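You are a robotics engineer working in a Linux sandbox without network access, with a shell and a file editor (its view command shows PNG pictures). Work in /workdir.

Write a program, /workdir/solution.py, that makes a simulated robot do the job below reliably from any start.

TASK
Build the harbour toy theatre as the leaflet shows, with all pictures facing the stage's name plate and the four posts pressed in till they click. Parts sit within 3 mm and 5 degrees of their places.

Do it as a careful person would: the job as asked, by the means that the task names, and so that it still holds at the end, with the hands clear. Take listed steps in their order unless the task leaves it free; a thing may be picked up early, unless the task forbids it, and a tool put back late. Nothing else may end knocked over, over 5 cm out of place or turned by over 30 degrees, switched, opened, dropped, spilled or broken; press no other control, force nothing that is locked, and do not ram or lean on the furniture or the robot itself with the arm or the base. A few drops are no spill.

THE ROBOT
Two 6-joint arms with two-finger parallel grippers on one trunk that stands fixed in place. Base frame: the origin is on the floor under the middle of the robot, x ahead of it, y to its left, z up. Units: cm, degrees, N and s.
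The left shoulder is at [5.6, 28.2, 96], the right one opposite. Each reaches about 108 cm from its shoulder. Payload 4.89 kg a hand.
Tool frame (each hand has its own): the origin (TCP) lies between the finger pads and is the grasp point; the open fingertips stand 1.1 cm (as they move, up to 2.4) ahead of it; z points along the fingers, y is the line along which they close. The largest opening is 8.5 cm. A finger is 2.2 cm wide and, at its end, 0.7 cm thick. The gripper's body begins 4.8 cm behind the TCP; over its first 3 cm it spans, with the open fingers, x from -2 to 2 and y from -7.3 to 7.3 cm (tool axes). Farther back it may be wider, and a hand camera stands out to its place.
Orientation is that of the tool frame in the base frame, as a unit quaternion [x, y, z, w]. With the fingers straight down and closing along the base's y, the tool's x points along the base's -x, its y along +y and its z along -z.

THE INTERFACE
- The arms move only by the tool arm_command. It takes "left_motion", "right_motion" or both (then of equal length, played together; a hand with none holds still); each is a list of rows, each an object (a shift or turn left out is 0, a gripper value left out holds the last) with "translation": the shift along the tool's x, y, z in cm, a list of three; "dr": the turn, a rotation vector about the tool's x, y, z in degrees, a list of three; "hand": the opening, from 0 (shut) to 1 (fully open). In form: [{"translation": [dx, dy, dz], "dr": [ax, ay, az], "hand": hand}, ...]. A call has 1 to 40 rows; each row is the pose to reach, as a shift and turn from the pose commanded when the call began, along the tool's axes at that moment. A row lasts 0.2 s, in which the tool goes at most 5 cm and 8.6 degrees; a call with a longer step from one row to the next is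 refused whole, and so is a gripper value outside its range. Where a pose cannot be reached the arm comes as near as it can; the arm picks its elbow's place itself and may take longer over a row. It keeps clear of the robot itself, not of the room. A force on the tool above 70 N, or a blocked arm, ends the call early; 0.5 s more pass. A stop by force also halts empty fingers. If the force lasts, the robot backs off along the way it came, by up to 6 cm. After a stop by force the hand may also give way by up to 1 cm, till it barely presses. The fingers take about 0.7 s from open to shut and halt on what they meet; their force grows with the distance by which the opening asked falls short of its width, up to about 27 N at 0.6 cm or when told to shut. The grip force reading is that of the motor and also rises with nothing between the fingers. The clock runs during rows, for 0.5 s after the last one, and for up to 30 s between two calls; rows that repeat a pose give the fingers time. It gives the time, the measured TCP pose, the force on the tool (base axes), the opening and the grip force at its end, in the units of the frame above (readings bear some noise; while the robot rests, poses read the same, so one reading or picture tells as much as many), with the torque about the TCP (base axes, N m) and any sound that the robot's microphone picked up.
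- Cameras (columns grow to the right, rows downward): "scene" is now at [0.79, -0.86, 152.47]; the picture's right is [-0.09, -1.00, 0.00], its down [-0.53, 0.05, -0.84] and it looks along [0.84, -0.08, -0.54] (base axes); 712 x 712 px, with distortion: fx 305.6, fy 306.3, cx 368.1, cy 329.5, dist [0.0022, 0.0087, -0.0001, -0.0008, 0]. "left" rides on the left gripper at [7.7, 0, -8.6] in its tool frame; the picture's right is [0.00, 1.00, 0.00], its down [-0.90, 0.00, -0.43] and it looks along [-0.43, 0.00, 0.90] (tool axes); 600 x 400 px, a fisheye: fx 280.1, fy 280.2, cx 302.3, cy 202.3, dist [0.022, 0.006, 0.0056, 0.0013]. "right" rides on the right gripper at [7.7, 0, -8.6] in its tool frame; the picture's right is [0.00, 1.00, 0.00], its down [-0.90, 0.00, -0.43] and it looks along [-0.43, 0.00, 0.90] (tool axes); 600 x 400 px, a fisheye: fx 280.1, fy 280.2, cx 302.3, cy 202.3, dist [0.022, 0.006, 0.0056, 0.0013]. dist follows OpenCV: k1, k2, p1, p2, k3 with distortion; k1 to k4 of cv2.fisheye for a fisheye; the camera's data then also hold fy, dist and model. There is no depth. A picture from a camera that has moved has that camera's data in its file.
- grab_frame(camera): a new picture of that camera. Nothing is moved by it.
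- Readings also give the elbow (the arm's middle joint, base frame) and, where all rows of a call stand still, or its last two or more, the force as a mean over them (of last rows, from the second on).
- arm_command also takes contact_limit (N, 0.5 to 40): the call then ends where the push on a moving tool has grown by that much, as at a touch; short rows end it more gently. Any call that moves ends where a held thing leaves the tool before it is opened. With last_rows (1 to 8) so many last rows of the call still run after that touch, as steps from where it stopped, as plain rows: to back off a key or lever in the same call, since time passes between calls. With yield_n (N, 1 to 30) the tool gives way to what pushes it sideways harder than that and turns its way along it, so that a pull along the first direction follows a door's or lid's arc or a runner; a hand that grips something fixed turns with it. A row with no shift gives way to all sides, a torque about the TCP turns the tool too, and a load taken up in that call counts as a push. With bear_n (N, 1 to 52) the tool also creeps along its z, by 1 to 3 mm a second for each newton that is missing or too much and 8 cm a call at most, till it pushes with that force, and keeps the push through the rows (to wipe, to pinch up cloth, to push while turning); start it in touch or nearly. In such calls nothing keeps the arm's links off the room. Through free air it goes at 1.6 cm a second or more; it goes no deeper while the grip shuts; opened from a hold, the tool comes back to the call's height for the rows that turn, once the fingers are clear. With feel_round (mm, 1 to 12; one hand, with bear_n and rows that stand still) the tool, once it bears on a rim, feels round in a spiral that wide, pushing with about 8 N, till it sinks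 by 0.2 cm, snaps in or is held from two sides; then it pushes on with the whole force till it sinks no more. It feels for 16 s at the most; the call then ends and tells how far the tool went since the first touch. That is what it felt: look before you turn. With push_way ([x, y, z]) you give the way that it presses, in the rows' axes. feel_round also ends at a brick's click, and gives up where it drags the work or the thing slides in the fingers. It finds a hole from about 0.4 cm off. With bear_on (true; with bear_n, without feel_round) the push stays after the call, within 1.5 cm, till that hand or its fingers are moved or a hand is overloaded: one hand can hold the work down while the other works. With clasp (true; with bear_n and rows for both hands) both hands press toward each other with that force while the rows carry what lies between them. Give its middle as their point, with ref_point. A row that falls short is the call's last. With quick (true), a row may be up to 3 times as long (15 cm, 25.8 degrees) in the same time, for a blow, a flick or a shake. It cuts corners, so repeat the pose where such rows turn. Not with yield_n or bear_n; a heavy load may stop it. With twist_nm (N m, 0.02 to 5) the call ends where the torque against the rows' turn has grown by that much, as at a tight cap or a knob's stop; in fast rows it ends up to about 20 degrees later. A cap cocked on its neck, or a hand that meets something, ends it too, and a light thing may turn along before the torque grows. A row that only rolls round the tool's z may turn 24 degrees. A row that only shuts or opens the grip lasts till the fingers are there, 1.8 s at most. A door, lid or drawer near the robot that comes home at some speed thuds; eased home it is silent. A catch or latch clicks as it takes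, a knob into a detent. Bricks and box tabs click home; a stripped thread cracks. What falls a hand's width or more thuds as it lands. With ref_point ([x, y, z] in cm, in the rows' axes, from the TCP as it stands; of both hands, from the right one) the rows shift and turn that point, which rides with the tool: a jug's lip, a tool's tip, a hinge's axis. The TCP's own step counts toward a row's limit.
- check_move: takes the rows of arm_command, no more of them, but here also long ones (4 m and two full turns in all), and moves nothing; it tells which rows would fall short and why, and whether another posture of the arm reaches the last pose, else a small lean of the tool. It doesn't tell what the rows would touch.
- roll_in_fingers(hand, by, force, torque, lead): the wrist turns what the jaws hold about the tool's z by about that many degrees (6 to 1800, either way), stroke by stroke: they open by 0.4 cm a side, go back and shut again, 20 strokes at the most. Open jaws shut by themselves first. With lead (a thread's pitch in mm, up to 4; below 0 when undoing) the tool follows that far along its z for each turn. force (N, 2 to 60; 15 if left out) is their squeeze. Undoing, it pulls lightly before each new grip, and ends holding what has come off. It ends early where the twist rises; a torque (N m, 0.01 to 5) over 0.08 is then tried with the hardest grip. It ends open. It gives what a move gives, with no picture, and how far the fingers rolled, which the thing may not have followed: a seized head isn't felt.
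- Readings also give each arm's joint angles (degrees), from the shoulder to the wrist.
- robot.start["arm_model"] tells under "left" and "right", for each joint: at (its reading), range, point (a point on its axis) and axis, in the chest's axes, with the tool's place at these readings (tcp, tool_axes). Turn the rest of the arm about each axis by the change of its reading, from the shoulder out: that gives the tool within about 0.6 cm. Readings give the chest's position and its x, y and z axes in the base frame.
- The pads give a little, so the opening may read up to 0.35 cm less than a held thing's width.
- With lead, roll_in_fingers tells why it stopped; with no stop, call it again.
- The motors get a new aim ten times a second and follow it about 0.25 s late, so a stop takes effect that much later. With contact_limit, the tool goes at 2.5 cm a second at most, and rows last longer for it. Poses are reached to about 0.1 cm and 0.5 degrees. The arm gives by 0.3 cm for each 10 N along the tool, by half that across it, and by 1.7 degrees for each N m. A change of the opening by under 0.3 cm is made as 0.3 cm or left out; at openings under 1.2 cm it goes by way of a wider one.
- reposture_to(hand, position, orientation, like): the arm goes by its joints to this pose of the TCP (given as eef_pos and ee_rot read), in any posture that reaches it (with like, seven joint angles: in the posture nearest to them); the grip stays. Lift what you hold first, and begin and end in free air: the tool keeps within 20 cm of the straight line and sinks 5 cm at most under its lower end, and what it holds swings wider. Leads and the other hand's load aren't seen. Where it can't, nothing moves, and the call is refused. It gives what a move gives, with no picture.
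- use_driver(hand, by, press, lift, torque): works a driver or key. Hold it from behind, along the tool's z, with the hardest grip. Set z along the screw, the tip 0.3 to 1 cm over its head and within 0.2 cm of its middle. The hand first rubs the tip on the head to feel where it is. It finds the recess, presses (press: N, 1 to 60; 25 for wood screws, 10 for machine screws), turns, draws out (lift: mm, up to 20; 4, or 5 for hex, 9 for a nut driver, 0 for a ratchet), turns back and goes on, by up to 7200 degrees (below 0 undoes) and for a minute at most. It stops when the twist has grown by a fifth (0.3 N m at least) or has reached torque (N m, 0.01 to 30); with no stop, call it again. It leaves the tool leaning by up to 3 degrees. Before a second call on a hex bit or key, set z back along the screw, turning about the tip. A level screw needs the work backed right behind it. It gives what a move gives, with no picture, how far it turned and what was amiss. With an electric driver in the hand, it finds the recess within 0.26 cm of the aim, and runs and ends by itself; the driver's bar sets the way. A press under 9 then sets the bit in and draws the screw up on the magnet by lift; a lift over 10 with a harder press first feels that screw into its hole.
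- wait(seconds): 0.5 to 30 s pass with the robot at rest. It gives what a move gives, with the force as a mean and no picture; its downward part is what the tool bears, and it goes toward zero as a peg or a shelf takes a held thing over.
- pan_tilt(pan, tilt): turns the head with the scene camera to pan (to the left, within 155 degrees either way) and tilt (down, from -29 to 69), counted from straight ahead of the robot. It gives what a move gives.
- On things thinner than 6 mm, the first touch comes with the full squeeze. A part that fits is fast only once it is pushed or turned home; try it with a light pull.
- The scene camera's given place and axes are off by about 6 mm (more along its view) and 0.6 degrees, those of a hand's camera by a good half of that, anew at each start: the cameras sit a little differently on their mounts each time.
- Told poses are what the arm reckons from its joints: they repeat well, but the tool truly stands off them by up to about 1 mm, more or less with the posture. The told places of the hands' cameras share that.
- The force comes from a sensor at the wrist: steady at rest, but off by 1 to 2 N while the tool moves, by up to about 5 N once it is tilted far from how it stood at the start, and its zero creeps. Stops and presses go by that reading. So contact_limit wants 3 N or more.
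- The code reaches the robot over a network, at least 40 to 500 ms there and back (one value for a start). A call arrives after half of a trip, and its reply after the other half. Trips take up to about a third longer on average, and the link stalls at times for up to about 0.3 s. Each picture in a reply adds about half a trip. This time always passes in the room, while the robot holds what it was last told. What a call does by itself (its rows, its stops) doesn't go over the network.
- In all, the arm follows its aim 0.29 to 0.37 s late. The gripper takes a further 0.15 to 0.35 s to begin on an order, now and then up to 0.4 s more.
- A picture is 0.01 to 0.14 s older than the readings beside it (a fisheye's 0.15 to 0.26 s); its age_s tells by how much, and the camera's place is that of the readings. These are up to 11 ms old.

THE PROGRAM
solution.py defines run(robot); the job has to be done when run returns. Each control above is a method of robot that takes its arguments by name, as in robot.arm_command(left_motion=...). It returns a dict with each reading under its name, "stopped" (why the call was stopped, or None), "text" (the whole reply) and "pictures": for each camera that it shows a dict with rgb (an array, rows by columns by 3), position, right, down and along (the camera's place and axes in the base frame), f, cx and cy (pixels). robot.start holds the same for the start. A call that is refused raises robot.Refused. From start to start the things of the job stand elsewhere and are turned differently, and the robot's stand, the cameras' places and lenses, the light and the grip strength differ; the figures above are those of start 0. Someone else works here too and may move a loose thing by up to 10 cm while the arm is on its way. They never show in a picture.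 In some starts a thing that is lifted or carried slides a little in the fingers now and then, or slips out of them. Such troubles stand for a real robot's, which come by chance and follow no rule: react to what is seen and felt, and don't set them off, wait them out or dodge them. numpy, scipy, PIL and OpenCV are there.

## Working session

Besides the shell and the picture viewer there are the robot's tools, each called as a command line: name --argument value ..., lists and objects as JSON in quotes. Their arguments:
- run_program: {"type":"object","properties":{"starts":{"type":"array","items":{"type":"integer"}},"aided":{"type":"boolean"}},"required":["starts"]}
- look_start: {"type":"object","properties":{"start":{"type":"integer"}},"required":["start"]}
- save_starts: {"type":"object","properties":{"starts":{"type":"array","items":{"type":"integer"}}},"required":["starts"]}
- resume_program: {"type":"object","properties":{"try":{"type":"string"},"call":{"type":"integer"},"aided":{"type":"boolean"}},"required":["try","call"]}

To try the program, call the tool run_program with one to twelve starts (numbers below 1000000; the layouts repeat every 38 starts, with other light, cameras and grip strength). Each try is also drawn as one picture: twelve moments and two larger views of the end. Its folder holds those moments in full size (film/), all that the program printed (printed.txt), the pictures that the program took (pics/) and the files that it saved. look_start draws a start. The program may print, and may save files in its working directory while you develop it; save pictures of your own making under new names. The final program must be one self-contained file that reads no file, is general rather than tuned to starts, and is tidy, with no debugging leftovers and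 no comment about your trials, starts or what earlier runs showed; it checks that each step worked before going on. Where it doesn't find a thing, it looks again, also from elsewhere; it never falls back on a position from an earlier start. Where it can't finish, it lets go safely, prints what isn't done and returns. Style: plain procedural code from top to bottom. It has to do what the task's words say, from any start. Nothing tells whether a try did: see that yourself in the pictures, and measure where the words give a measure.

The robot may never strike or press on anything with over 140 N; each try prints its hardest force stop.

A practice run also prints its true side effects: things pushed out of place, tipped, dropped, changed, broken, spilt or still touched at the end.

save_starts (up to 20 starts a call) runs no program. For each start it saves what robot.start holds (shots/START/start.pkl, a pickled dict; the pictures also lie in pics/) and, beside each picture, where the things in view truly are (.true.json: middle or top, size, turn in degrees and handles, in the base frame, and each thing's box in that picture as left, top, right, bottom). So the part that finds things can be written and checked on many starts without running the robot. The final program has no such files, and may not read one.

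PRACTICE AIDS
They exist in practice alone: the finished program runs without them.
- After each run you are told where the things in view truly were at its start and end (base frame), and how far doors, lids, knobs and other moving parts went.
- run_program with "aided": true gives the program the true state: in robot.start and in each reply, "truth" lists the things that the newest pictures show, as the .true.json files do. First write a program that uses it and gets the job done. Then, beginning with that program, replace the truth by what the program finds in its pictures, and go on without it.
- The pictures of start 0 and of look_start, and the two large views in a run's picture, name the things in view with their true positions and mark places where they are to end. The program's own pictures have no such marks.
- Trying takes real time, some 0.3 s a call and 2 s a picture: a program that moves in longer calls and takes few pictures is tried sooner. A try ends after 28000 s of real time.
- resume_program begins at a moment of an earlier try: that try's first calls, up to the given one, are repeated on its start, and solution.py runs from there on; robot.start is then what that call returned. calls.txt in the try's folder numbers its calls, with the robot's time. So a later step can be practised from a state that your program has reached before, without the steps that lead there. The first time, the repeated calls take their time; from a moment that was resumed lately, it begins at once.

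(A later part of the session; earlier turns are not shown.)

View /workdir/dev/m0.png

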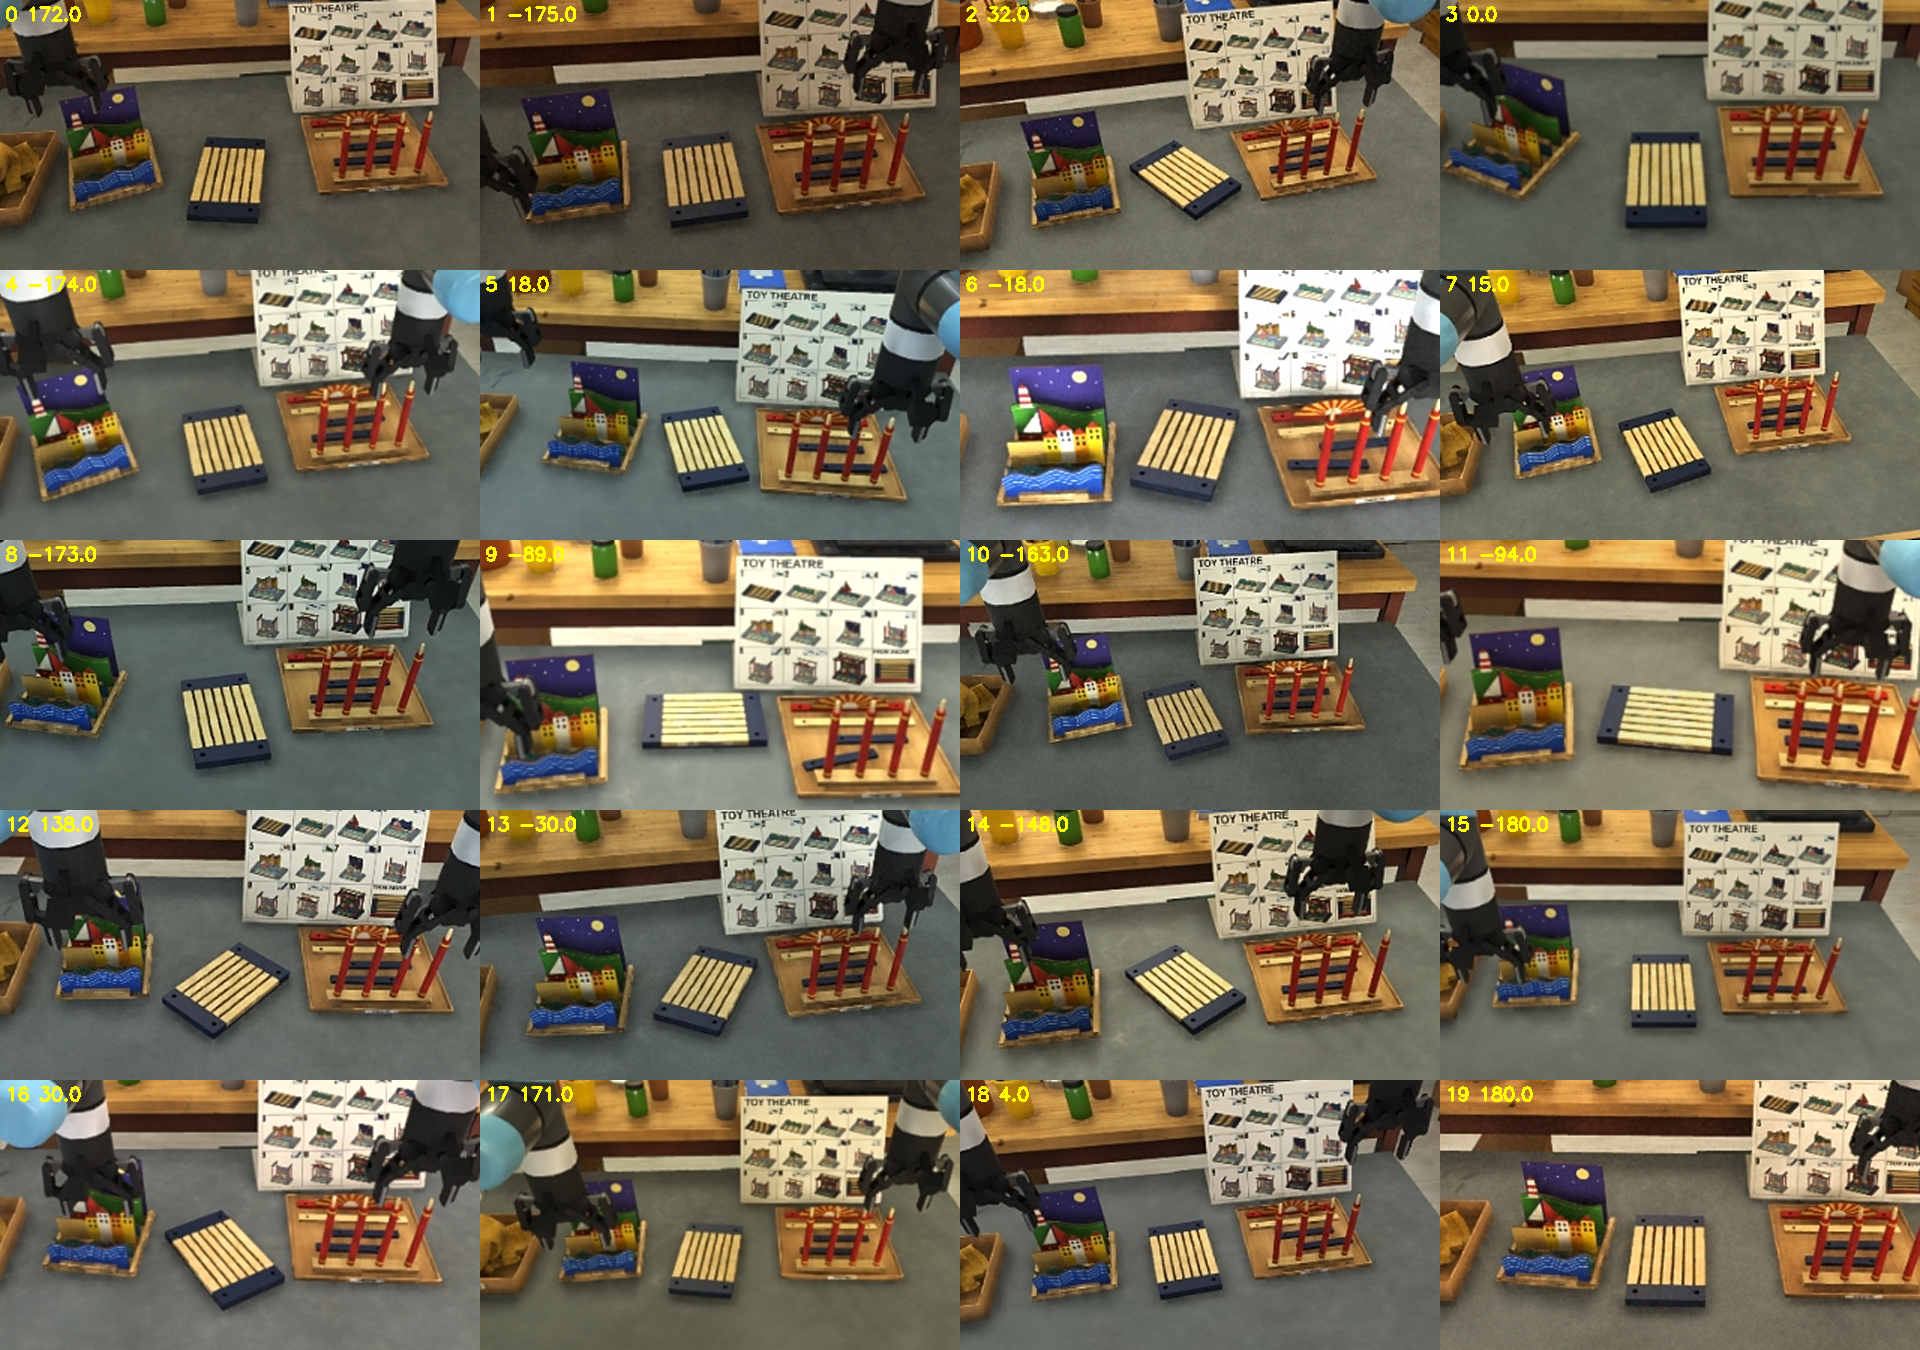

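```bash
cd /workdir; cat > dev/lib0.py <<'EOF'
import numpy as np, cv2, pickle
from scipy.spatial.transform import Rotation as Rot
S={}
def note(r):
    S['r']=r
    return r
def init(robot):
    S['robot']=robot; note(robot.start)
    for h in ('left','right'):
        S[h]=[np.array(robot.start[h+'_eef_pos'],float),Rot.from_quat(robot.start[h+'_ee_rot'])]
def down(yaw,pitch=0,roll=0):
    # yaw 0: tool x = -X ; pitch>0 leans the fingers forward
    return Rot.from_euler('z',yaw,degrees=True)*Rot.from_euler('x',roll,degrees=True)*Rot.from_euler('y',180-pitch,degrees=True)
def move(h,p,R=None,hand=None,step=4.5,turn=8,**kw):
    while True:
        p0,R0=S[h]
        R=R0 if R is None else R
        p=np.array(p,float)
        d=R0.inv().apply(p-p0); rv=(R0.inv()*R).as_rotvec(degrees=True)
        n=max(1,int(np.ceil(max(np.linalg.norm(d)/step,np.linalg.norm(rv)/turn))))
        m=min(n,40)
        rows=[{'translation':list(d*(i+1)/n),'dr':list(rv*(i+1)/n)} for i in range(m)]
        if hand is not None:
            for r in rows: r['hand']=hand
        r=note(S['robot'].arm_command(**{h+'_motion':rows},**kw))
        S[h]=[p0+R0.apply(d*m/n),R0*Rot.from_rotvec(rv*m/n,degrees=True)]
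        e=np.array(r[h+'_eef_pos'])-S[h][0]
        if r['stopped'] or np.linalg.norm(e)>0.5:
            print('STOP',r['stopped'],e,r['text'])
            S[h]=[np.array(r[h+'_eef_pos'],float),Rot.from_quat(r[h+'_ee_rot'])]
            return r
        if m==n: return r
def cam_at(h,c,R,**kw):
    return move(h,np.array(c,float)-R.apply([7.7,0,-8.6]),R,**kw)
def snap(h):
    r=S['robot'].grab_frame(camera=h)
    return r['pictures'][h]
EOF
cat > dev/cam.py <<'EOF'
import numpy as np, cv2, json
def load(path):
    d=json.load(open(path.replace('.png','.json')))
    for k in ('position','right','down','along','dist'): d[k]=np.array(d[k],float)
    d['rgb']=cv2.imread(path)[:,:,::-1].copy()
    return d
def axes(p): return np.array([p['right'],p['down'],p['along']])
def project(p,P):
    P=np.asarray(P,float); c=(P-p['position'])@axes(p).T
    k=p['dist']
    if p['model']=='fisheye':
        r=np.hypot(c[...,0],c[...,1]); t=np.arctan2(r,c[...,2]); t2=t*t
        s=t*(1+t2*(k[0]+t2*(k[1]+t2*(k[2]+t2*k[3]))))/np.maximum(r,1e-9)
        x,y=c[...,0]*s,c[...,1]*s
    else:
        a,b=c[...,0]/c[...,2],c[...,1]/c[...,2]; r2=a*a+b*b
        s=1+r2*(k[0]+r2*(k[1]+r2*k[4]))
        x=a*s+2*k[2]*a*b+k[3]*(r2+2*a*a); y=b*s+k[2]*(r2+2*b*b)+2*k[3]*a*b
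    return np.stack([p['f']*x+p['cx'],p['fy']*y+p['cy']],-1)
def rays(p,uv):
    uv=np.asarray(uv,float); x=(uv[...,0]-p['cx'])/p['f']; y=(uv[...,1]-p['cy'])/p['fy']; k=p['dist']
    if p['model']=='fisheye':
        r=np.hypot(x,y); t=r.copy()
        for _ in range(12):
            t2=t*t; t=r/(1+t2*(k[0]+t2*(k[1]+t2*(k[2]+t2*k[3]))))
        s=np.sin(t)/np.maximum(r,1e-9); c=np.stack([x*s,y*s,np.cos(t)],-1)
    else:
        a,b=x.copy(),y.copy()
        for _ in range(10):
            r2=a*a+b*b; s=1+r2*(k[0]+r2*(k[1]+r2*k[4]))
            a,b=(x-2*k[2]*a*b-k[3]*(r2+2*a*a))/s,(y-k[2]*(r2+2*b*b)-2*k[3]*a*b)/s
        c=np.stack([a,b,np.ones_like(a)],-1); c/=np.linalg.norm(c,axis=-1,keepdims=True)
    return c@axes(p)
def onz(p,uv,z):
    d=rays(p,uv); return p['position']+d*((z-p['position'][2])/d[...,2])[...,None]
def ortho(p,o,ex,ey,w,h,res):
    xs=(np.arange(int(w/res))+.5)*res-w/2; ys=h/2-(np.arange(int(h/res))+.5)*res
    P=np.array(o)+xs[None,:,None]*np.array(ex)+ys[:,None,None]*np.array(ey)
    uv=project(p,P).astype(np.float32)
    return cv2.remap(p['rgb'],uv[...,0],uv[...,1],cv2.INTER_CUBIC)
def save(f,im): cv2.imwrite(f,np.ascontiguousarray(im[:,:,::-1]))
EOF
python3 -c "
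import sys; sys.path.insert(0,'dev')
from cam import *
p=load('shots/0/pics/000_scene.png')
print(onz(p,[[200+915/5,260+465/5],[200+1395/5,260+437/5]],74))
for z in (95,100,105): print(onz(p,[[200+897/5,260+102/5],[200+1385/5,260+87/5]],z))
print(onz(p,[[50,530],[610,478],[495,322]],74))
"
cat dev/lib0.py > solution.py; cat >> solution.py <<'EOF'
def run(robot):
    init(robot)
    move('left',[60,35,115])
    move('right',[60,-33,115])
    r=S['r']; print(r['text']); print(r.keys(), r['pictures'].keys())
    cam_at('right',[80,-33,116],down(0)); snap('right')
    cam_at('right',[88,-33,108],down(0,10),hand=1); snap('right')
    cam_at('right',[90,-27,106],down(0,20)); snap('right')
    cam_at('right',[90,-39,106],down(0,20)); snap('right')
    move('right',[75,-33,115],down(0))
    move('right',[79,1,105]); snap('right')
    move('right',[79,1,90]); snap('right')
    move('right',[79,1,90],down(90)); snap('right')
    move('right',[79,1,90],down(-90)); snap('right')
    move('right',[79,1,115],down(0))
    move('right',[65,-35,115],down(0))
    move('left',[79,28,105],down(16)); snap('left')
    move('left',[72,25,92],down(16)); snap('left')
    move('left',[72,25,105],down(16))
    move('left',[86,29,100],down(-74)); snap('left')
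    move('left',[86,29,100],down(16))
    move('left',[86,29,100],down(106)); snap('left')
    print(S['r']['text'])
EOF
```

```text
[[104.52351201 -16.83185499  74.        ]
 [104.68746851 -59.29283756  74.        ]]
[[132.92729437 -18.38383383  95.        ]
 [132.16986211 -65.3469416   95.        ]]
[[121.43109684 -16.85922675 100.        ]
 [120.73956264 -59.73645425 100.        ]]
[[109.93489932 -15.33461966 105.        ]
 [109.30926317 -54.1259669  105.        ]]
[[ 43.92442623  69.56062383  74.        ]
 [ 43.28361192 -70.5491919   74.        ]
 [124.78947291 -75.77130755  74.        ]]
```

```bash
cd /workdir; cat dev/lib0.py > solution.py; cat >> solution.py <<'EOF'
def run(robot):
    init(robot)
    move('left',[60,35,115])
    move('right',[60,-33,115])
    r=S['r']; print(r['text']); print(r.keys(), r['pictures'].keys())
    cam_at('right',[78,-33,116],down(0)); snap('right')
    cam_at('right',[88,-38,104],down(0,36)); snap('right')
    for z,x in ((101,97),(94,94),(88,92)):
        for y in (-26,-38,-50):
            cam_at('right',[x,y,z],down(0,40)); snap('right')
    cam_at('right',[90,-38,108],down(0,36))
    move('right',[75,-33,115],down(0))
    move('right',[79,1,105]); snap('right')
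    move('right',[79,1,90]); snap('right')
    move('right',[79,1,90],down(90)); snap('right')
    move('right',[79,1,90],down(0))
    move('right',[79,1,90],down(-90)); snap('right')
    move('right',[79,1,115],down(0))
    move('right',[65,-35,115],down(0))
    move('left',[79,28,105],down(16)); snap('left')
    move('left',[72,25,92],down(16)); snap('left')
    move('left',[72,25,105],down(16))
    move('left',[86,29,100],down(-74)); snap('left')
    move('left',[86,29,100],down(16))
    move('left',[86,29,100],down(106)); snap('left')
    print(S['r']['text'])
EOF
```

```text
(no output)
```

run_program --starts '[0]' --aided true

```text
start 0: the program ran to its end; ended at 81 s after 47 calls; force stops 0; side effects: none; picture: runs/004_start0/film.png
truly, at the start (base frame, cm): toy theatre stage middle [79.5, 1.3, 75.0], turned 172.0 degrees; low wave flat middle [80.9, 27.5, 76.8], turned -74.0 degrees; sailing boat flat middle [87.6, 29.4, 80.5], turned -74.0 degrees; high wave flat middle [77.5, 26.5, 78.0], turned -74.0 degrees; harbour houses flat middle [84.2, 28.5, 79.9], turned -74.0 degrees; lighthouse hill flat middle [91.0, 30.4, 81.7], turned -74.0 degrees; night sky flat middle [94.3, 31.4, 82.4], turned -74.0 degrees; blue side rail middle [81.9, -31.5, 74.8], turned -91.0 degrees; blue side rail middle [86.9, -35.5, 74.8], turned -89.0 degrees; plain back beam middle [91.9, -33.5, 74.8], turned -90.0 degrees; sunburst front beam middle [96.9, -33.5, 76.6], turned -90.0 degrees; red theatre post middle [76.5, -24.5, 83.7], turned -90.0 degrees; red theatre post middle [76.5, -30.5, 83.7], turned -90.0 degrees; red theatre post middle [76.5, -36.5, 83.7], turned -90.0 degrees; red theatre post middle [76.5, -42.5, 83.7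], turned -90.0 degrees; scenery holder middle [85.9, 28.9, 74.9], turned -74.0 degrees
truly, at the end (base frame, cm): toy theatre stage middle [79.5, 1.3, 75.0], turned 172.0 degrees; low wave flat middle [80.9, 27.5, 76.8], turned -74.0 degrees; sailing boat flat middle [87.6, 29.4, 80.5], turned -74.0 degrees; high wave flat middle [77.5, 26.5, 78.0], turned -74.0 degrees; harbour houses flat middle [84.2, 28.5, 79.9], turned -74.0 degrees; lighthouse hill flat middle [91.0, 30.4, 81.7], turned -74.0 degrees; night sky flat middle [94.3, 31.4, 82.4], turned -74.0 degrees; blue side rail middle [81.9, -31.5, 74.8], turned -91.0 degrees; blue side rail middle [86.9, -35.5, 74.8], turned -89.0 degrees; plain back beam middle [91.9, -33.5, 74.8], turned -90.0 degrees; sunburst front beam middle [96.9, -33.5, 76.6], turned -90.0 degrees; red theatre post middle [76.5, -24.5, 83.7], turned -90.0 degrees; red theatre post middle [76.5, -30.5, 83.7], turned -90.0 degrees; red theatre post middle [76.5, -36.5, 83.7], turned -90.0 degrees; red theatre post middle [76.5, -42.5, 83.7], turned -90.0 degrees; scenery holder middle [85.9, 28.9, 74.9], turned -74.0 degrees
ger_force: 0.2
right_joint angles: [-4.7, 5.3, 0.0, 83.4, 88.6, 90.0, -4.7]
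right_elbow: [9.9, -41.58, 138.31]
right joints allow a turn about the tool's z of: [180.0, -170.0]
chest position: [0.01, 0.01, 96.01]
chest axes: [[1.0, 0.0001, 0.0], [-0.0001, 1.0, 0.0], [0.0, 0.0, 1.0]]
head pan, tilt: [-5.3, 32.4]
dict_keys(['stopped', 'text', 'time', 'left_eef_pos', 'left_ee_rot', 'left_wrist_force', 'left_torque', 'left_width', 'left_finger_force', 'left_joint angles', 'left_elbow', 'right_eef_pos', 'right_ee_rot', 'right_wrist_force', 'right_torque', 'right_width', 'right_finger_force', 'right_joint angles', 'right_elbow', "right joints allow a turn about the tool's z of", 'chest position', 'chest axes', 'head pan, tilt', 'truth', 'pictures']) dict_keys([])
STOP None [-0.04 -0.15 -7.31] time: 59.1
left_eef_pos: [59.99, 34.97, 115.05]
left_ee_rot: [0.0, 1.0, 0.0, 0.0]
left_wrist_force: [-0.1, -0.5, 0.1]
left_torque: [0.07, -0.02, 0.01]
left_width: 8.53
left_finger_force: 0.1
left_joint angles: [-6.8, 4.8, 0.0, 83.8, 88.7, 90.0, -6.8]
left_elbow: [9.72, 41.71, 138.31]
right_eef_pos: [78.96, 0.85, 107.69]
right_ee_rot: [0.228, 0.974, 0.001, 0.002]
right_wrist_force: [1.0, -0.2, 0.9]
right_torque: [0.03, 0.13, -0.04]
right_width: 8.53
right_finger_force: 0.1
right_joint angles: [21.3, 63.0, 0.0, 2.0, 65.3, 90.0, 47.6]
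right_elbow: [41.0, -27.61, 115.29]
right hand out of reach, approached as far as the arm can: row 9 (row 9: joint 3 at its end (1 is at the shoulder); short by 1.1 cm and 4.0 degrees)
right joints allow a turn about the tool's z of: [120.0, -220.0]
chest position: [0.0, 0.01, 96.01]
chest axes: [[1.0, 0.0, 0.0001], [0.0, 1.0, 0.0], [-0.0001, 0.0, 1.0]]
head pan, tilt: [-5.3, 32.4]
time: 80.0
left_eef_pos: [85.98, 28.98, 100.05]
left_ee_rot: [0.799, -0.601, -0.002, 0.001]
left_wrist_force: [-0.3, 0.0, 0.1]
left_torque: [-0.01, -0.05, 0.0]
left_width: 8.53
left_finger_force: 0.1
left_joint angles: [-0.3, 46.4, 0.0, 45.1, 91.3, 90.0, 105.8]
left_elbow: [36.82, 41.39, 125.29]
right_eef_pos: [64.99, -35.02, 114.92]
right_ee_rot: [-0.002, 1.0, 0.001, 0.0]
right_wrist_force: [-0.2, -0.4, 0.4]
right_torque: [0.05, -0.05, -0.03]
right_width: 8.53
right_finger_force: 0.1
right_joint angles: [-6.3, 11.8, 0.0, 75.9, 87.7, 89.9, -6.5]
right_elbow: [14.71, -42.3, 137.61]
left joints allow a turn about the tool's z of: [280.0, -70.0]
chest position: [0.01, 0.01, 96.01]
chest axes: [[1.0, 0.0, 0.0], [0.0, 1.0, 0.0], [0.0, 0.0, 1.0]]
head pan, tilt: [-5.3, 32.4]
```

```bash
cd /workdir; ls runs/004_start0 runs/004_start0/pics; cat runs/004_start0/calls.txt | cut -c1-200 | head -20
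```

```text
runs/004_start0:
calls.txt
film
film.png
pics
printed.txt
solution.py

runs/004_start0/pics:
000_left.json
000_left.png
000_right.json
000_right.png
000_scene.json
000_scene.png
005_right.json
005_right.png
007_right.json
007_right.png
010_right.json
010_right.png
012_right.json
012_right.png
014_right.json
014_right.png
017_right.json
017_right.png
019_right.json
019_right.png
021_right.json
021_right.png
024_right.json
024_right.png
026_right.json
026_right.png
029_right.json
029_right.png
034_right.json
034_right.png
037_right.json
037_right.png
039_right.json
039_right.png
043_right.json
043_right.png
049_left.json
049_left.png
051_left.json
051_left.png
055_left.json
055_left.png
059_left.json
059_left.png
1 1.5 s arm_command
2 4.6 s arm_command
3 7.0 s arm_command
4 7.3 s grab_frame
5 9.6 s arm_command
6 10.0 s grab_frame
7 12.1 s arm_command
8 12.4 s grab_frame
9 14.4 s arm_command
10 14.7 s grab_frame
11 16.6 s arm_command
12 16.9 s grab_frame
13 19.5 s arm_command
14 19.9 s grab_frame
15 21.6 s arm_command
16 22.0 s grab_frame
17 23.9 s arm_command
18 24.3 s grab_frame
19 27.6 s arm_command
20 28.0 s grab_frame
```

```bash
cd /workdir; python3 -c "
import cv2,numpy as np
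L=lambda n:cv2.imread(f'runs/004_start0/pics/{n:03d}_right.png')[::-1,::-1]
cv2.imwrite('dev/a.png',np.vstack([np.hstack([L(n) for n in r]) for r in ((10,12,14),(17,19,21),(24,26,29))]))
"

```

```text
(no output)
```

View /workdir/dev/a.png

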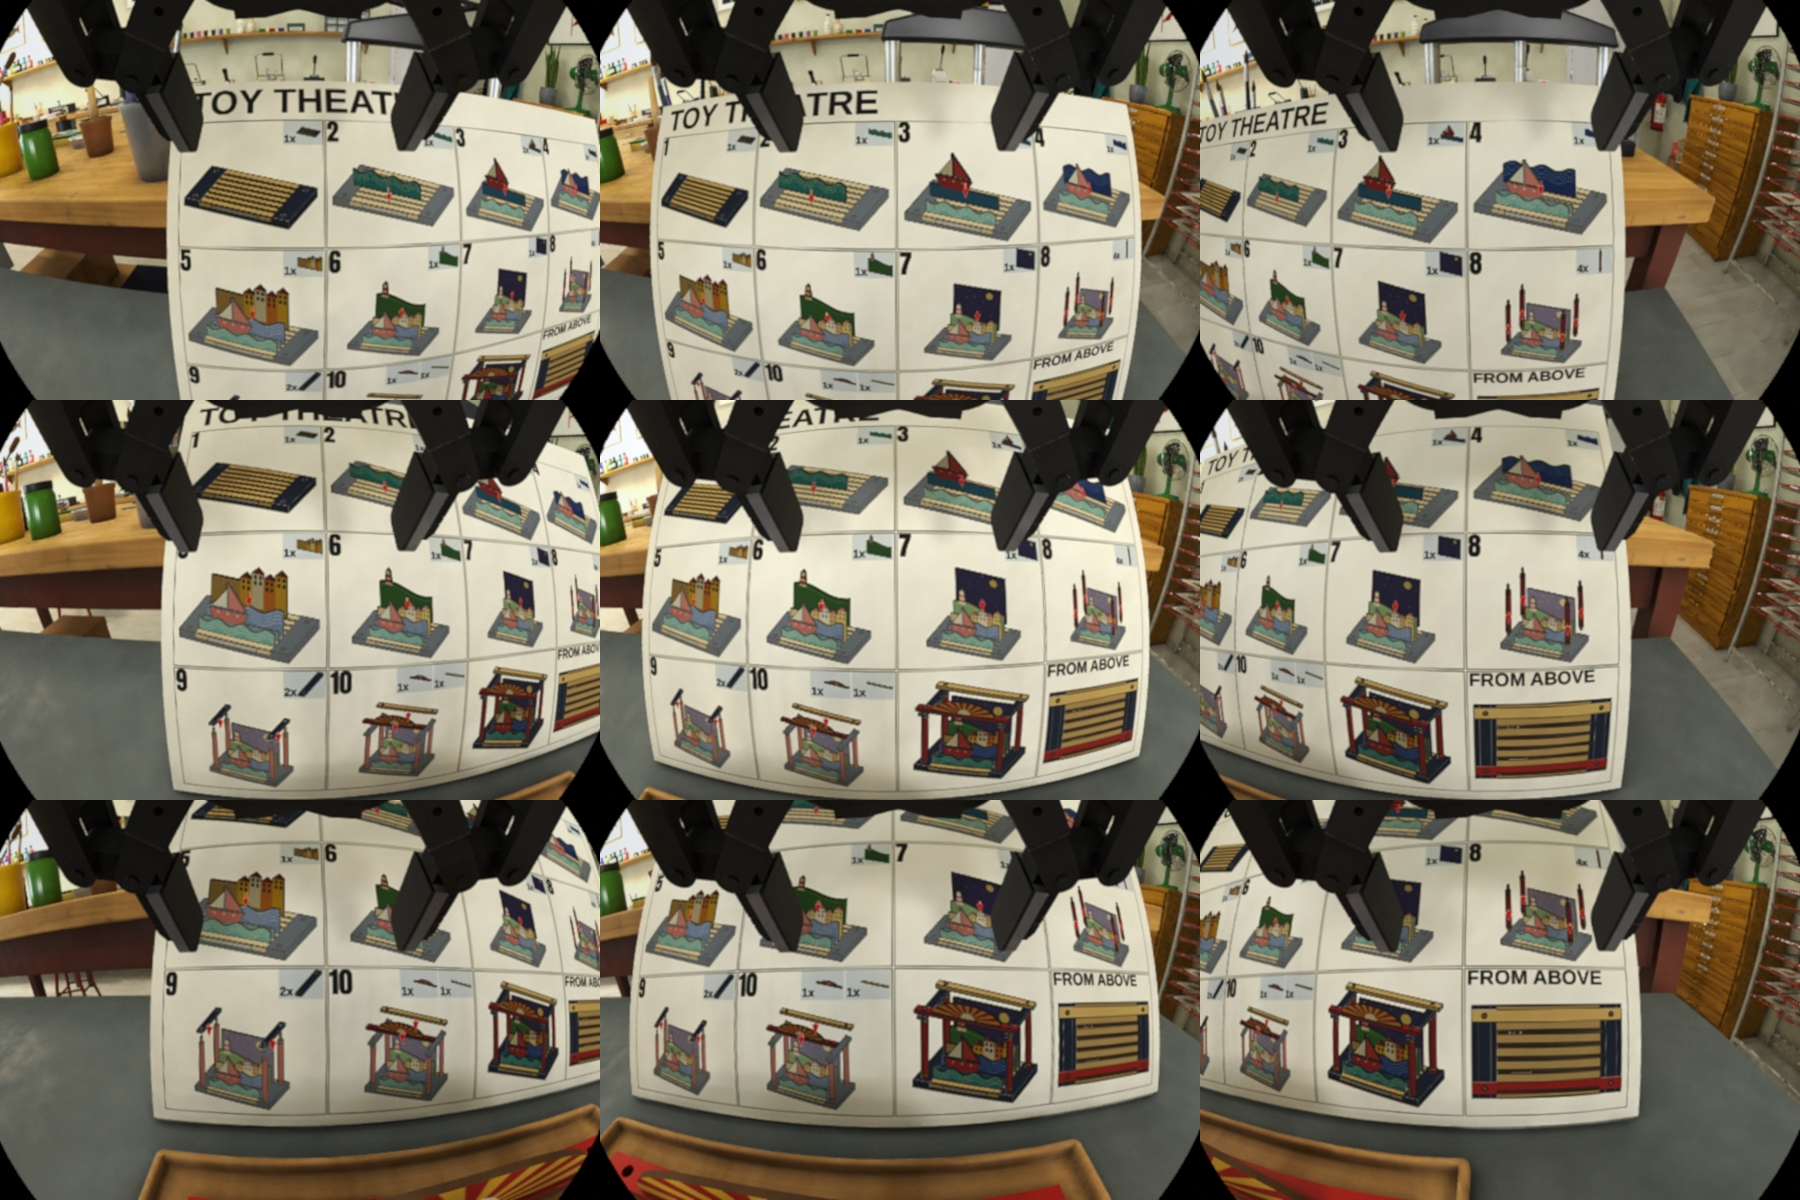

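```bash
cd /workdir; python3 -c "
import cv2,numpy as np
L=lambda n:cv2.imread(f'runs/004_start0/pics/{n:03d}_right.png')[::-1,::-1]
Z=lambda n,x,y:cv2.resize(L(n)[y:y+130,x:x+150],None,fx=3,fy=3,interpolation=cv2.INTER_LANCZOS4)
cv2.imwrite('dev/a.png',np.vstack([np.hstack([Z(10,178,120),Z(10,318,120),Z(12,295,120),Z(14,265,120)]),np.hstack([Z(24,170,180),Z(26,150,180),Z(26,298,175),Z(29,270,180)])]))
L=lambda n,h:cv2.imread(f'runs/004_start0/pics/{n:03d}_{h}.png')[::-1,::-1]
cv2.imwrite('dev/b.png',np.vstack([np.hstack([L(5,'right'),L(34,'right'),L(37,'right')]),np.hstack([L(39,'right'),L(43,'right'),L(49,'left')]),np.hstack([L(51,'left'),L(55,'left'),L(59,'left')])]))
"

```

```text
(no output)
```

View /workdir/dev/a.png

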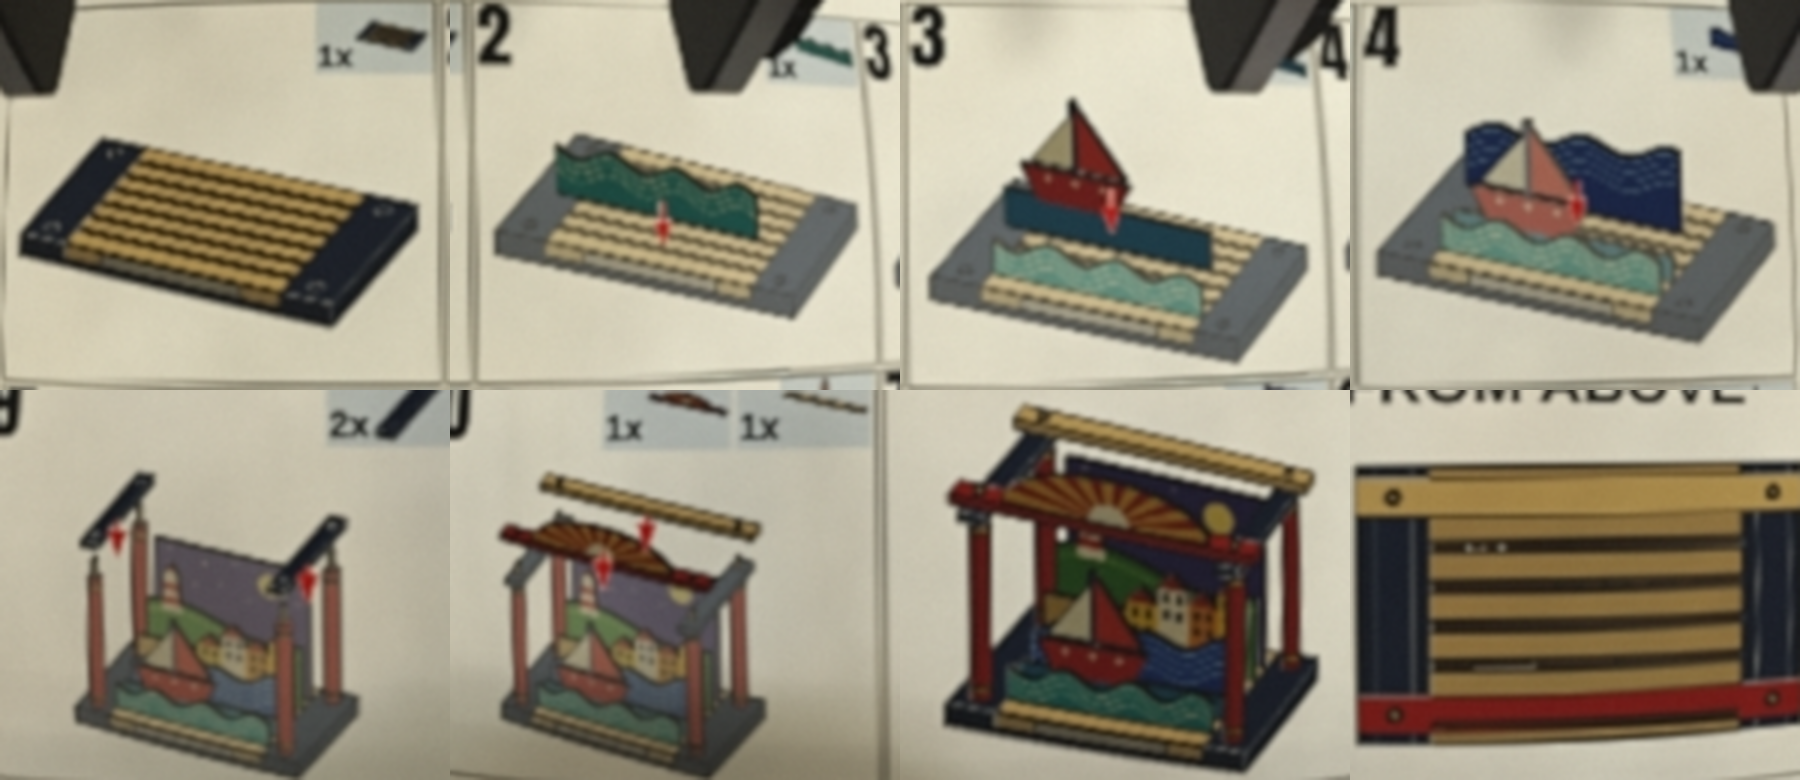

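View /workdir/dev/b.png

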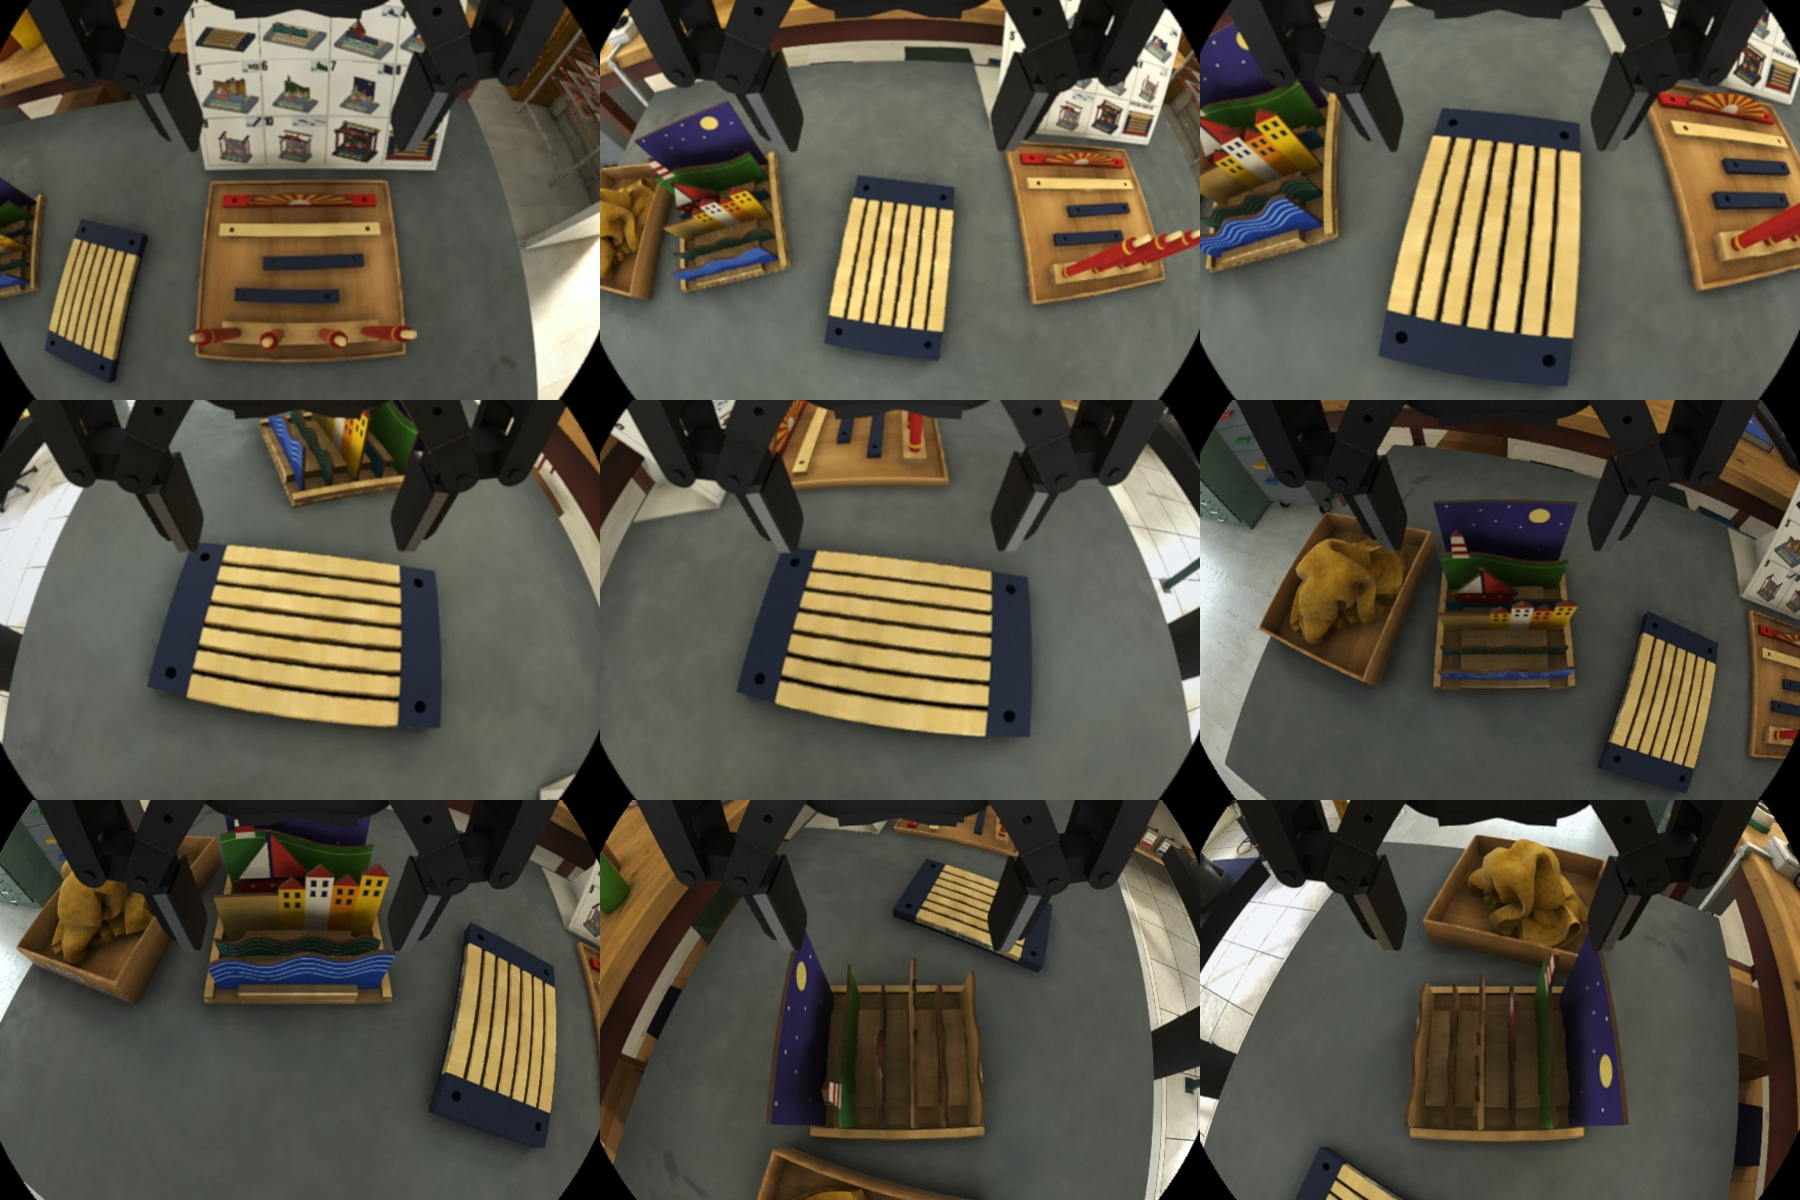

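```bash
cd /workdir; cat > dev/kin.py <<'EOF'
import numpy as np, pickle
from scipy.spatial.transform import Rotation as Rot
from scipy.optimize import least_squares
M=pickle.load(open('/workdir/shots/0/start.pkl','rb'))['arm_model']
def fk(h,q):
    m=M[h]; R=np.eye(3); t=np.zeros(3)
    for i in range(7):
        a=np.array(m['axis'][i])
        if not a.any(): continue
        Ri=Rot.from_rotvec(a/np.linalg.norm(a)*np.radians(q[i]-m['at'][i])).as_matrix(); p=np.array(m['point'][i])
        t=t+R@(p-Ri@p); R=R@Ri
    return R@m['tcp']+t+[0,0,96], R@np.array(m['tool_axes']).T
def down(yaw,pitch=0,roll=0):
    return Rot.from_euler('z',yaw,degrees=True)*Rot.from_euler('x',roll,degrees=True)*Rot.from_euler('y',180-pitch,degrees=True)
def spare(h,p,R):
    """81.7 minus the shoulder-to-wrist1 distance"""
    s=1 if h=='left' else -1
    z=R[:,2]; w=np.array(p)-24.2*z-[6,42*s,96]
    r=np.hypot(w[0],w[1]); a=np.arctan2(w[1],w[0])+s*np.arcsin(13.4/r)
    u=np.array([np.cos(a),np.sin(a),0]); n=np.array([-u[1],u[0],0])
    ax=np.cross(z,n); ax/=np.linalg.norm(ax)
    v=w+s*13.4*n-10*ax
    return 81.7-np.linalg.norm(v)
if __name__=='__main__':
    for h,q in (('right',[21.3,63,0,2,65.3,90,47.6]),('left',[-0.3,46.4,0,45.1,91.3,90,105.8])):
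        p,R=fk(h,q); print(p,spare(h,p,R))
    import json
    for s in range(38):
        T={t['name']:t for t in json.load(open(f'/workdir/shots/{s}/pics/000_scene.true.json'))['things']}
        out=[]
        for name,zz,off in (('night sky flat',90.5,0),('night sky flat',90.5,-5),('lighthouse hill flat',86,-3),('sailing boat flat',84,-3),('sunburst front beam',77.5,0),('plain back beam',77.2,0)):
            t=T[name]; y=t['yaw']%180-180; e=np.array([np.cos(np.radians(y)),np.sin(np.radians(y)),0]); p=np.array(t['centre'])+off*e; p[2]=zz
            h='right' if 'beam' in name else 'left'
            for lean in np.arange(0,30,1):
                if spare(h,p+[0,0,2],down(y+90,lean).as_matrix())>0.5: break
            out.append(int(lean))
        print(s,out)
EOF
python3 dev/kin.py
cat dev/lib0.py > solution.py; cat >> solution.py <<'EOF'
def tr(name):
    r=S['robot'].grab_frame(camera='scene')
    for t in r['truth'] if isinstance(r['truth'],list) else r['truth']['things']:
        if any(n in t['name'] for n in name): print('   ',t['name'],t['centre'],t['yaw'],t['tilt'])
def brief(h):
    r=S['r']; print(h,r[h+'_eef_pos'],r[h+'_wrist_force'],r[h+'_torque'],r[h+'_width'],r[h+'_finger_force'],r['stopped'])
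def run(robot):
    init(robot)
    print(robot.start['truth'] if 0 else type(robot.start['truth']))
    move('left',[60,35,115])
    move('right',[60,-33,110])
    move('right',[79.5,1.3,100],down(82))
    move('right',[79.5,1.3,79],down(82))
    move('right',[79.5,1.3,76.5],down(82),contact_limit=5); print(S['r']['text'])
    p=S['right'][0]
    move('right',[79.5,1.3,76.7],down(82)); brief('right')
    for x in (78,75,70,64):
        move('right',[x,1.3,76.7],down(82),step=1.5); brief('right'); tr(['stage'])
    move('right',[64,1.3,76.7],down(122),turn=4); brief('right'); tr(['stage'])
    move('right',[64,1.3,90],down(122)); tr(['stage'])
    move('right',[60,-30,105],down(0))
    # sky flat: lean test
    c=np.array([94.3,31.4,0]); n=np.array([np.cos(np.radians(16)),np.sin(np.radians(16)),0]); e=np.array([n[1],-n[0],0])
    move('left',[85,31,105],down(16)); move('left',c+[0,0,95],down(106),hand=0.3)
    move('left',c+[0,0,90.5]); move('left',c+[0,0,90.5],hand=0); print(S['r']['text']); tr(['sky','holder'])
    foot=c+[0,0,75.2]; R0=down(106)
    for a in (2,4,6,8,10,13,16):
        Q=Rot.from_rotvec(e*a,degrees=True)
        move('left',foot+Q.apply([0,0,15.3]),Q*R0); brief('left'); tr(['sky','holder'])
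EOF
```

```text
[ 78.95213998   0.82451547 107.71017557] 0.010895550200203274
[ 85.94464164  29.01739379 100.04522115] 6.237288265432156
0 [0, 0, 0, 0, 0, 0]
1 [0, 0, 0, 0, 2, 0]
2 [18, 14, 5, 0, 11, 0]
3 [0, 2, 0, 0, 1, 0]
4 [0, 0, 0, 0, 0, 0]
5 [1, 1, 0, 0, 3, 0]
6 [4, 2, 0, 0, 0, 0]
7 [13, 9, 0, 0, 10, 0]
8 [1, 2, 0, 0, 0, 0]
9 [1, 0, 0, 0, 0, 0]
10 [11, 7, 0, 0, 13, 1]
11 [0, 0, 0, 0, 1, 0]
12 [2, 0, 0, 0, 0, 0]
13 [5, 4, 0, 0, 0, 0]
14 [2, 0, 0, 0, 0, 0]
15 [11, 9, 0, 0, 11, 0]
16 [3, 2, 0, 0, 0, 0]
17 [0, 0, 0, 0, 0, 0]
18 [1, 0, 0, 0, 0, 0]
19 [0, 0, 0, 0, 0, 0]
20 [10, 9, 0, 0, 11, 0]
21 [3, 0, 0, 0, 0, 0]
22 [1, 0, 0, 0, 0, 0]
23 [3, 5, 0, 0, 0, 0]
24 [0, 0, 0, 0, 0, 0]
25 [10, 10, 0, 0, 12, 0]
26 [0, 0, 0, 0, 0, 0]
27 [0, 0, 0, 0, 0, 0]
28 [0, 0, 0, 0, 1, 0]
29 [3, 0, 0, 0, 0, 0]
30 [2, 0, 0, 0, 0, 0]
31 [1, 0, 0, 0, 0, 0]
32 [2, 0, 0, 0, 0, 0]
33 [2, 0, 0, 0, 0, 0]
34 [1, 0, 0, 0, 0, 0]
35 [0, 0, 0, 0, 0, 0]
36 [0, 0, 0, 0, 0, 0]
37 [3, 0, 0, 0, 0, 0]
```

run_program --starts '[0]' --aided true

```text
start 0: the program ran to its end; ended at 55 s after 38 calls; force stops 0; side effects: theatre sky is still touched; picture: runs/005_start0/film.png
truly, at the start (base frame, cm): toy theatre stage middle [79.5, 1.3, 75.0], turned 172.0 degrees; low wave flat middle [80.9, 27.5, 76.8], turned -74.0 degrees; sailing boat flat middle [87.6, 29.4, 80.5], turned -74.0 degrees; high wave flat middle [77.5, 26.5, 78.0], turned -74.0 degrees; harbour houses flat middle [84.2, 28.5, 79.9], turned -74.0 degrees; lighthouse hill flat middle [91.0, 30.4, 81.7], turned -74.0 degrees; night sky flat middle [94.3, 31.4, 82.4], turned -74.0 degrees; blue side rail middle [81.9, -31.5, 74.8], turned -91.0 degrees; blue side rail middle [86.9, -35.5, 74.8],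 turned -89.0 degrees; plain back beam middle [91.9, -33.5, 74.8], turned -90.0 degrees; sunburst front beam middle [96.9, -33.5, 76.6], turned -90.0 degrees; red theatre post middle [76.5, -24.5, 83.7], turned -90.0 degrees; red theatre post middle [76.5, -30.5, 83.7], turned -90.0 degrees; red theatre post middle [76.5, -36.5, 83.7], turned -90.0 degrees; red theatre post middle [76.5, -42.5, 83.7], turned -90.0 degrees; scenery holder middle [85.9, 28.9, 74.9], turned -74.0 degrees
truly, at the end (base frame, cm): toy theatre stage middle [77.9, 7.9, 75.0], turned 171.0 degrees; low wave flat middle [78.0, 26.8, 76.8], turned -74.0 degrees; sailing boat flat middle [84.8, 28.7, 80.5], turned -74.0 degrees; high wave flat middle [74.7, 25.8, 78.0], turned -74.0 degrees; harbour houses flat middle [81.4, 27.7, 79.9], turned -74.0 degrees; lighthouse hill flat middle [88.1, 29.6, 81.7], turned -74.0 degrees; night sky flat middle [91.1, 30.5, 82.4], turned -74.0 degrees; blue side rail middle [81.9, -31.5, 74.8], turned -91.0 degrees; blue side rail middle [86.9, -35.5, 74.8], turned -89.0 degrees; plain back beam middle [91.9, -33.5, 74.8], turned -90.0 degrees; sunburst front beam middle [96.9, -33.5, 76.6], turned -90.0 degrees; red theatre post middle [76.5, -24.5, 83.7], turned -90.0 degrees; red theatre post middle [76.5, -30.5, 83.7], turned -90.0 degrees; red theatre post middle [76.5, -36.5, 83.7], turned -90.0 degrees; red theatre post middle [76.5, -42.5, 83.7], turned -90.0 degrees; scenery holder middle [83.1, 28.2, 74.9], turned -74.0 degrees
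ce: [0.5, -0.39, 0.95]
right_torque: [0.07, 0.07, -0.01]
right_width: 8.53
right_finger_force: 0.1
right_joint angles: [-1.7, 7.5, 0.0, 95.8, 103.2, 89.8, -2.2]
right_elbow: [11.6, -41.49, 138.1]
left joints allow a turn about the tool's z of: [280.0, -70.0]
chest position: [0.01, 0.01, 96.01]
chest axes: [[1.0, 0.0, 0.0], [0.0, 1.0, 0.0], [0.0, 0.0, 1.0]]
head pan, tilt: [-5.3, 32.4]
    night sky flat [94.3, 31.4, 82.4] -74.0 0
    scenery holder [85.9, 28.9, 74.9] -74.0 0
left [93.81, 31.23, 90.51] [0.1, 0.6, 0.9] [-0.09, 0.02, 0.04] 0.41 23.2 None
    night sky flat [94.1, 31.3, 82.4] -74.0 2
    scenery holder [85.9, 28.9, 74.9] -74.0 0
left [93.24, 31.07, 90.5] [1.9, 1.3, 0.4] [-0.27, 0.01, 0.07] 0.41 22.9 None
    night sky flat [93.7, 31.2, 82.4] -74.0 3
    scenery holder [85.7, 28.9, 74.9] -74.0 0
left [92.78, 30.93, 90.49] [3.5, 0.7, 1.7] [-0.28, 0.43, 0.05] 0.43 23.7 None
    night sky flat [93.3, 31.1, 82.4] -74.0 3
    scenery holder [85.2, 28.8, 74.9] -74.0 0
left [92.25, 30.81, 90.5] [3.6, 1.9, 2.5] [-0.17, 0.48, -0.03] 0.52 24.4 None
    night sky flat [92.8, 31.0, 82.4] -74.0 3
    scenery holder [84.8, 28.6, 74.9] -74.0 0
left [91.84, 30.71, 90.48] [4.9, 2.0, 3.9] [-0.22, 0.51, 0.0] 0.6 24.8 None
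    night sky flat [92.4, 30.9, 82.4] -74.0 3
    scenery holder [84.4, 28.6, 74.9] -74.0 0
left [91.08, 30.51, 90.43] [5.5, 2.0, 5.9] [-0.22, 0.48, 0.05] 0.69 26.5 None
    night sky flat [91.7, 30.7, 82.4] -74.0 3
    scenery holder [83.7, 28.4, 74.9] -74.0 0
STOP None [0.13388237 0.03243206 0.49269605] time: 54.3
left_eef_pos: [90.38, 30.27, 90.4]
left_ee_rot: [0.79, -0.598, 0.081, -0.108]
left_wrist_force: [6.2, 1.8, 8.7]
left_torque: [-0.21, 0.51, -0.05]
left_width: 0.8
left_finger_force: 27.0
left_joint angles: [0.1, 48.1, 0.0, 61.6, 124.6, 94.2, 105.3]
left_elbow: [37.61, 41.29, 124.41]
right_eef_pos: [60.05, -30.12, 104.9]
right_ee_rot: [-0.004, 1.0, 0.002, -0.001]
right_wrist_force: [1.3, -0.4, 0.6]
right_torque: [0.04, 0.21, -0.02]
right_width: 8.53
right_finger_force: 0.1
right_joint angles: [-1.7, 7.5, 0.0, 95.8, 103.2, 89.8, -2.2]
right_elbow: [11.6, -41.49, 138.1]
left joints allow a turn about the tool's z of: [280.0, -70.0]
chest position: [0.0, -0.0, 96.01]
chest axes: [[1.0, 0.0, 0.0001], [0.0, 1.0, 0.0001], [-0.0001, -0.0001, 1.0]]
head pan, tilt: [-5.3, 32.4]
left [90.38, 30.27, 90.4] [6.2, 1.8, 8.7] [-0.21, 0.51, -0.05] 0.8 27.0 None
    night sky flat [91.1, 30.5, 82.4] -74.0 3
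    scenery holder [83.1, 28.2, 74.9] -74.0 0
```

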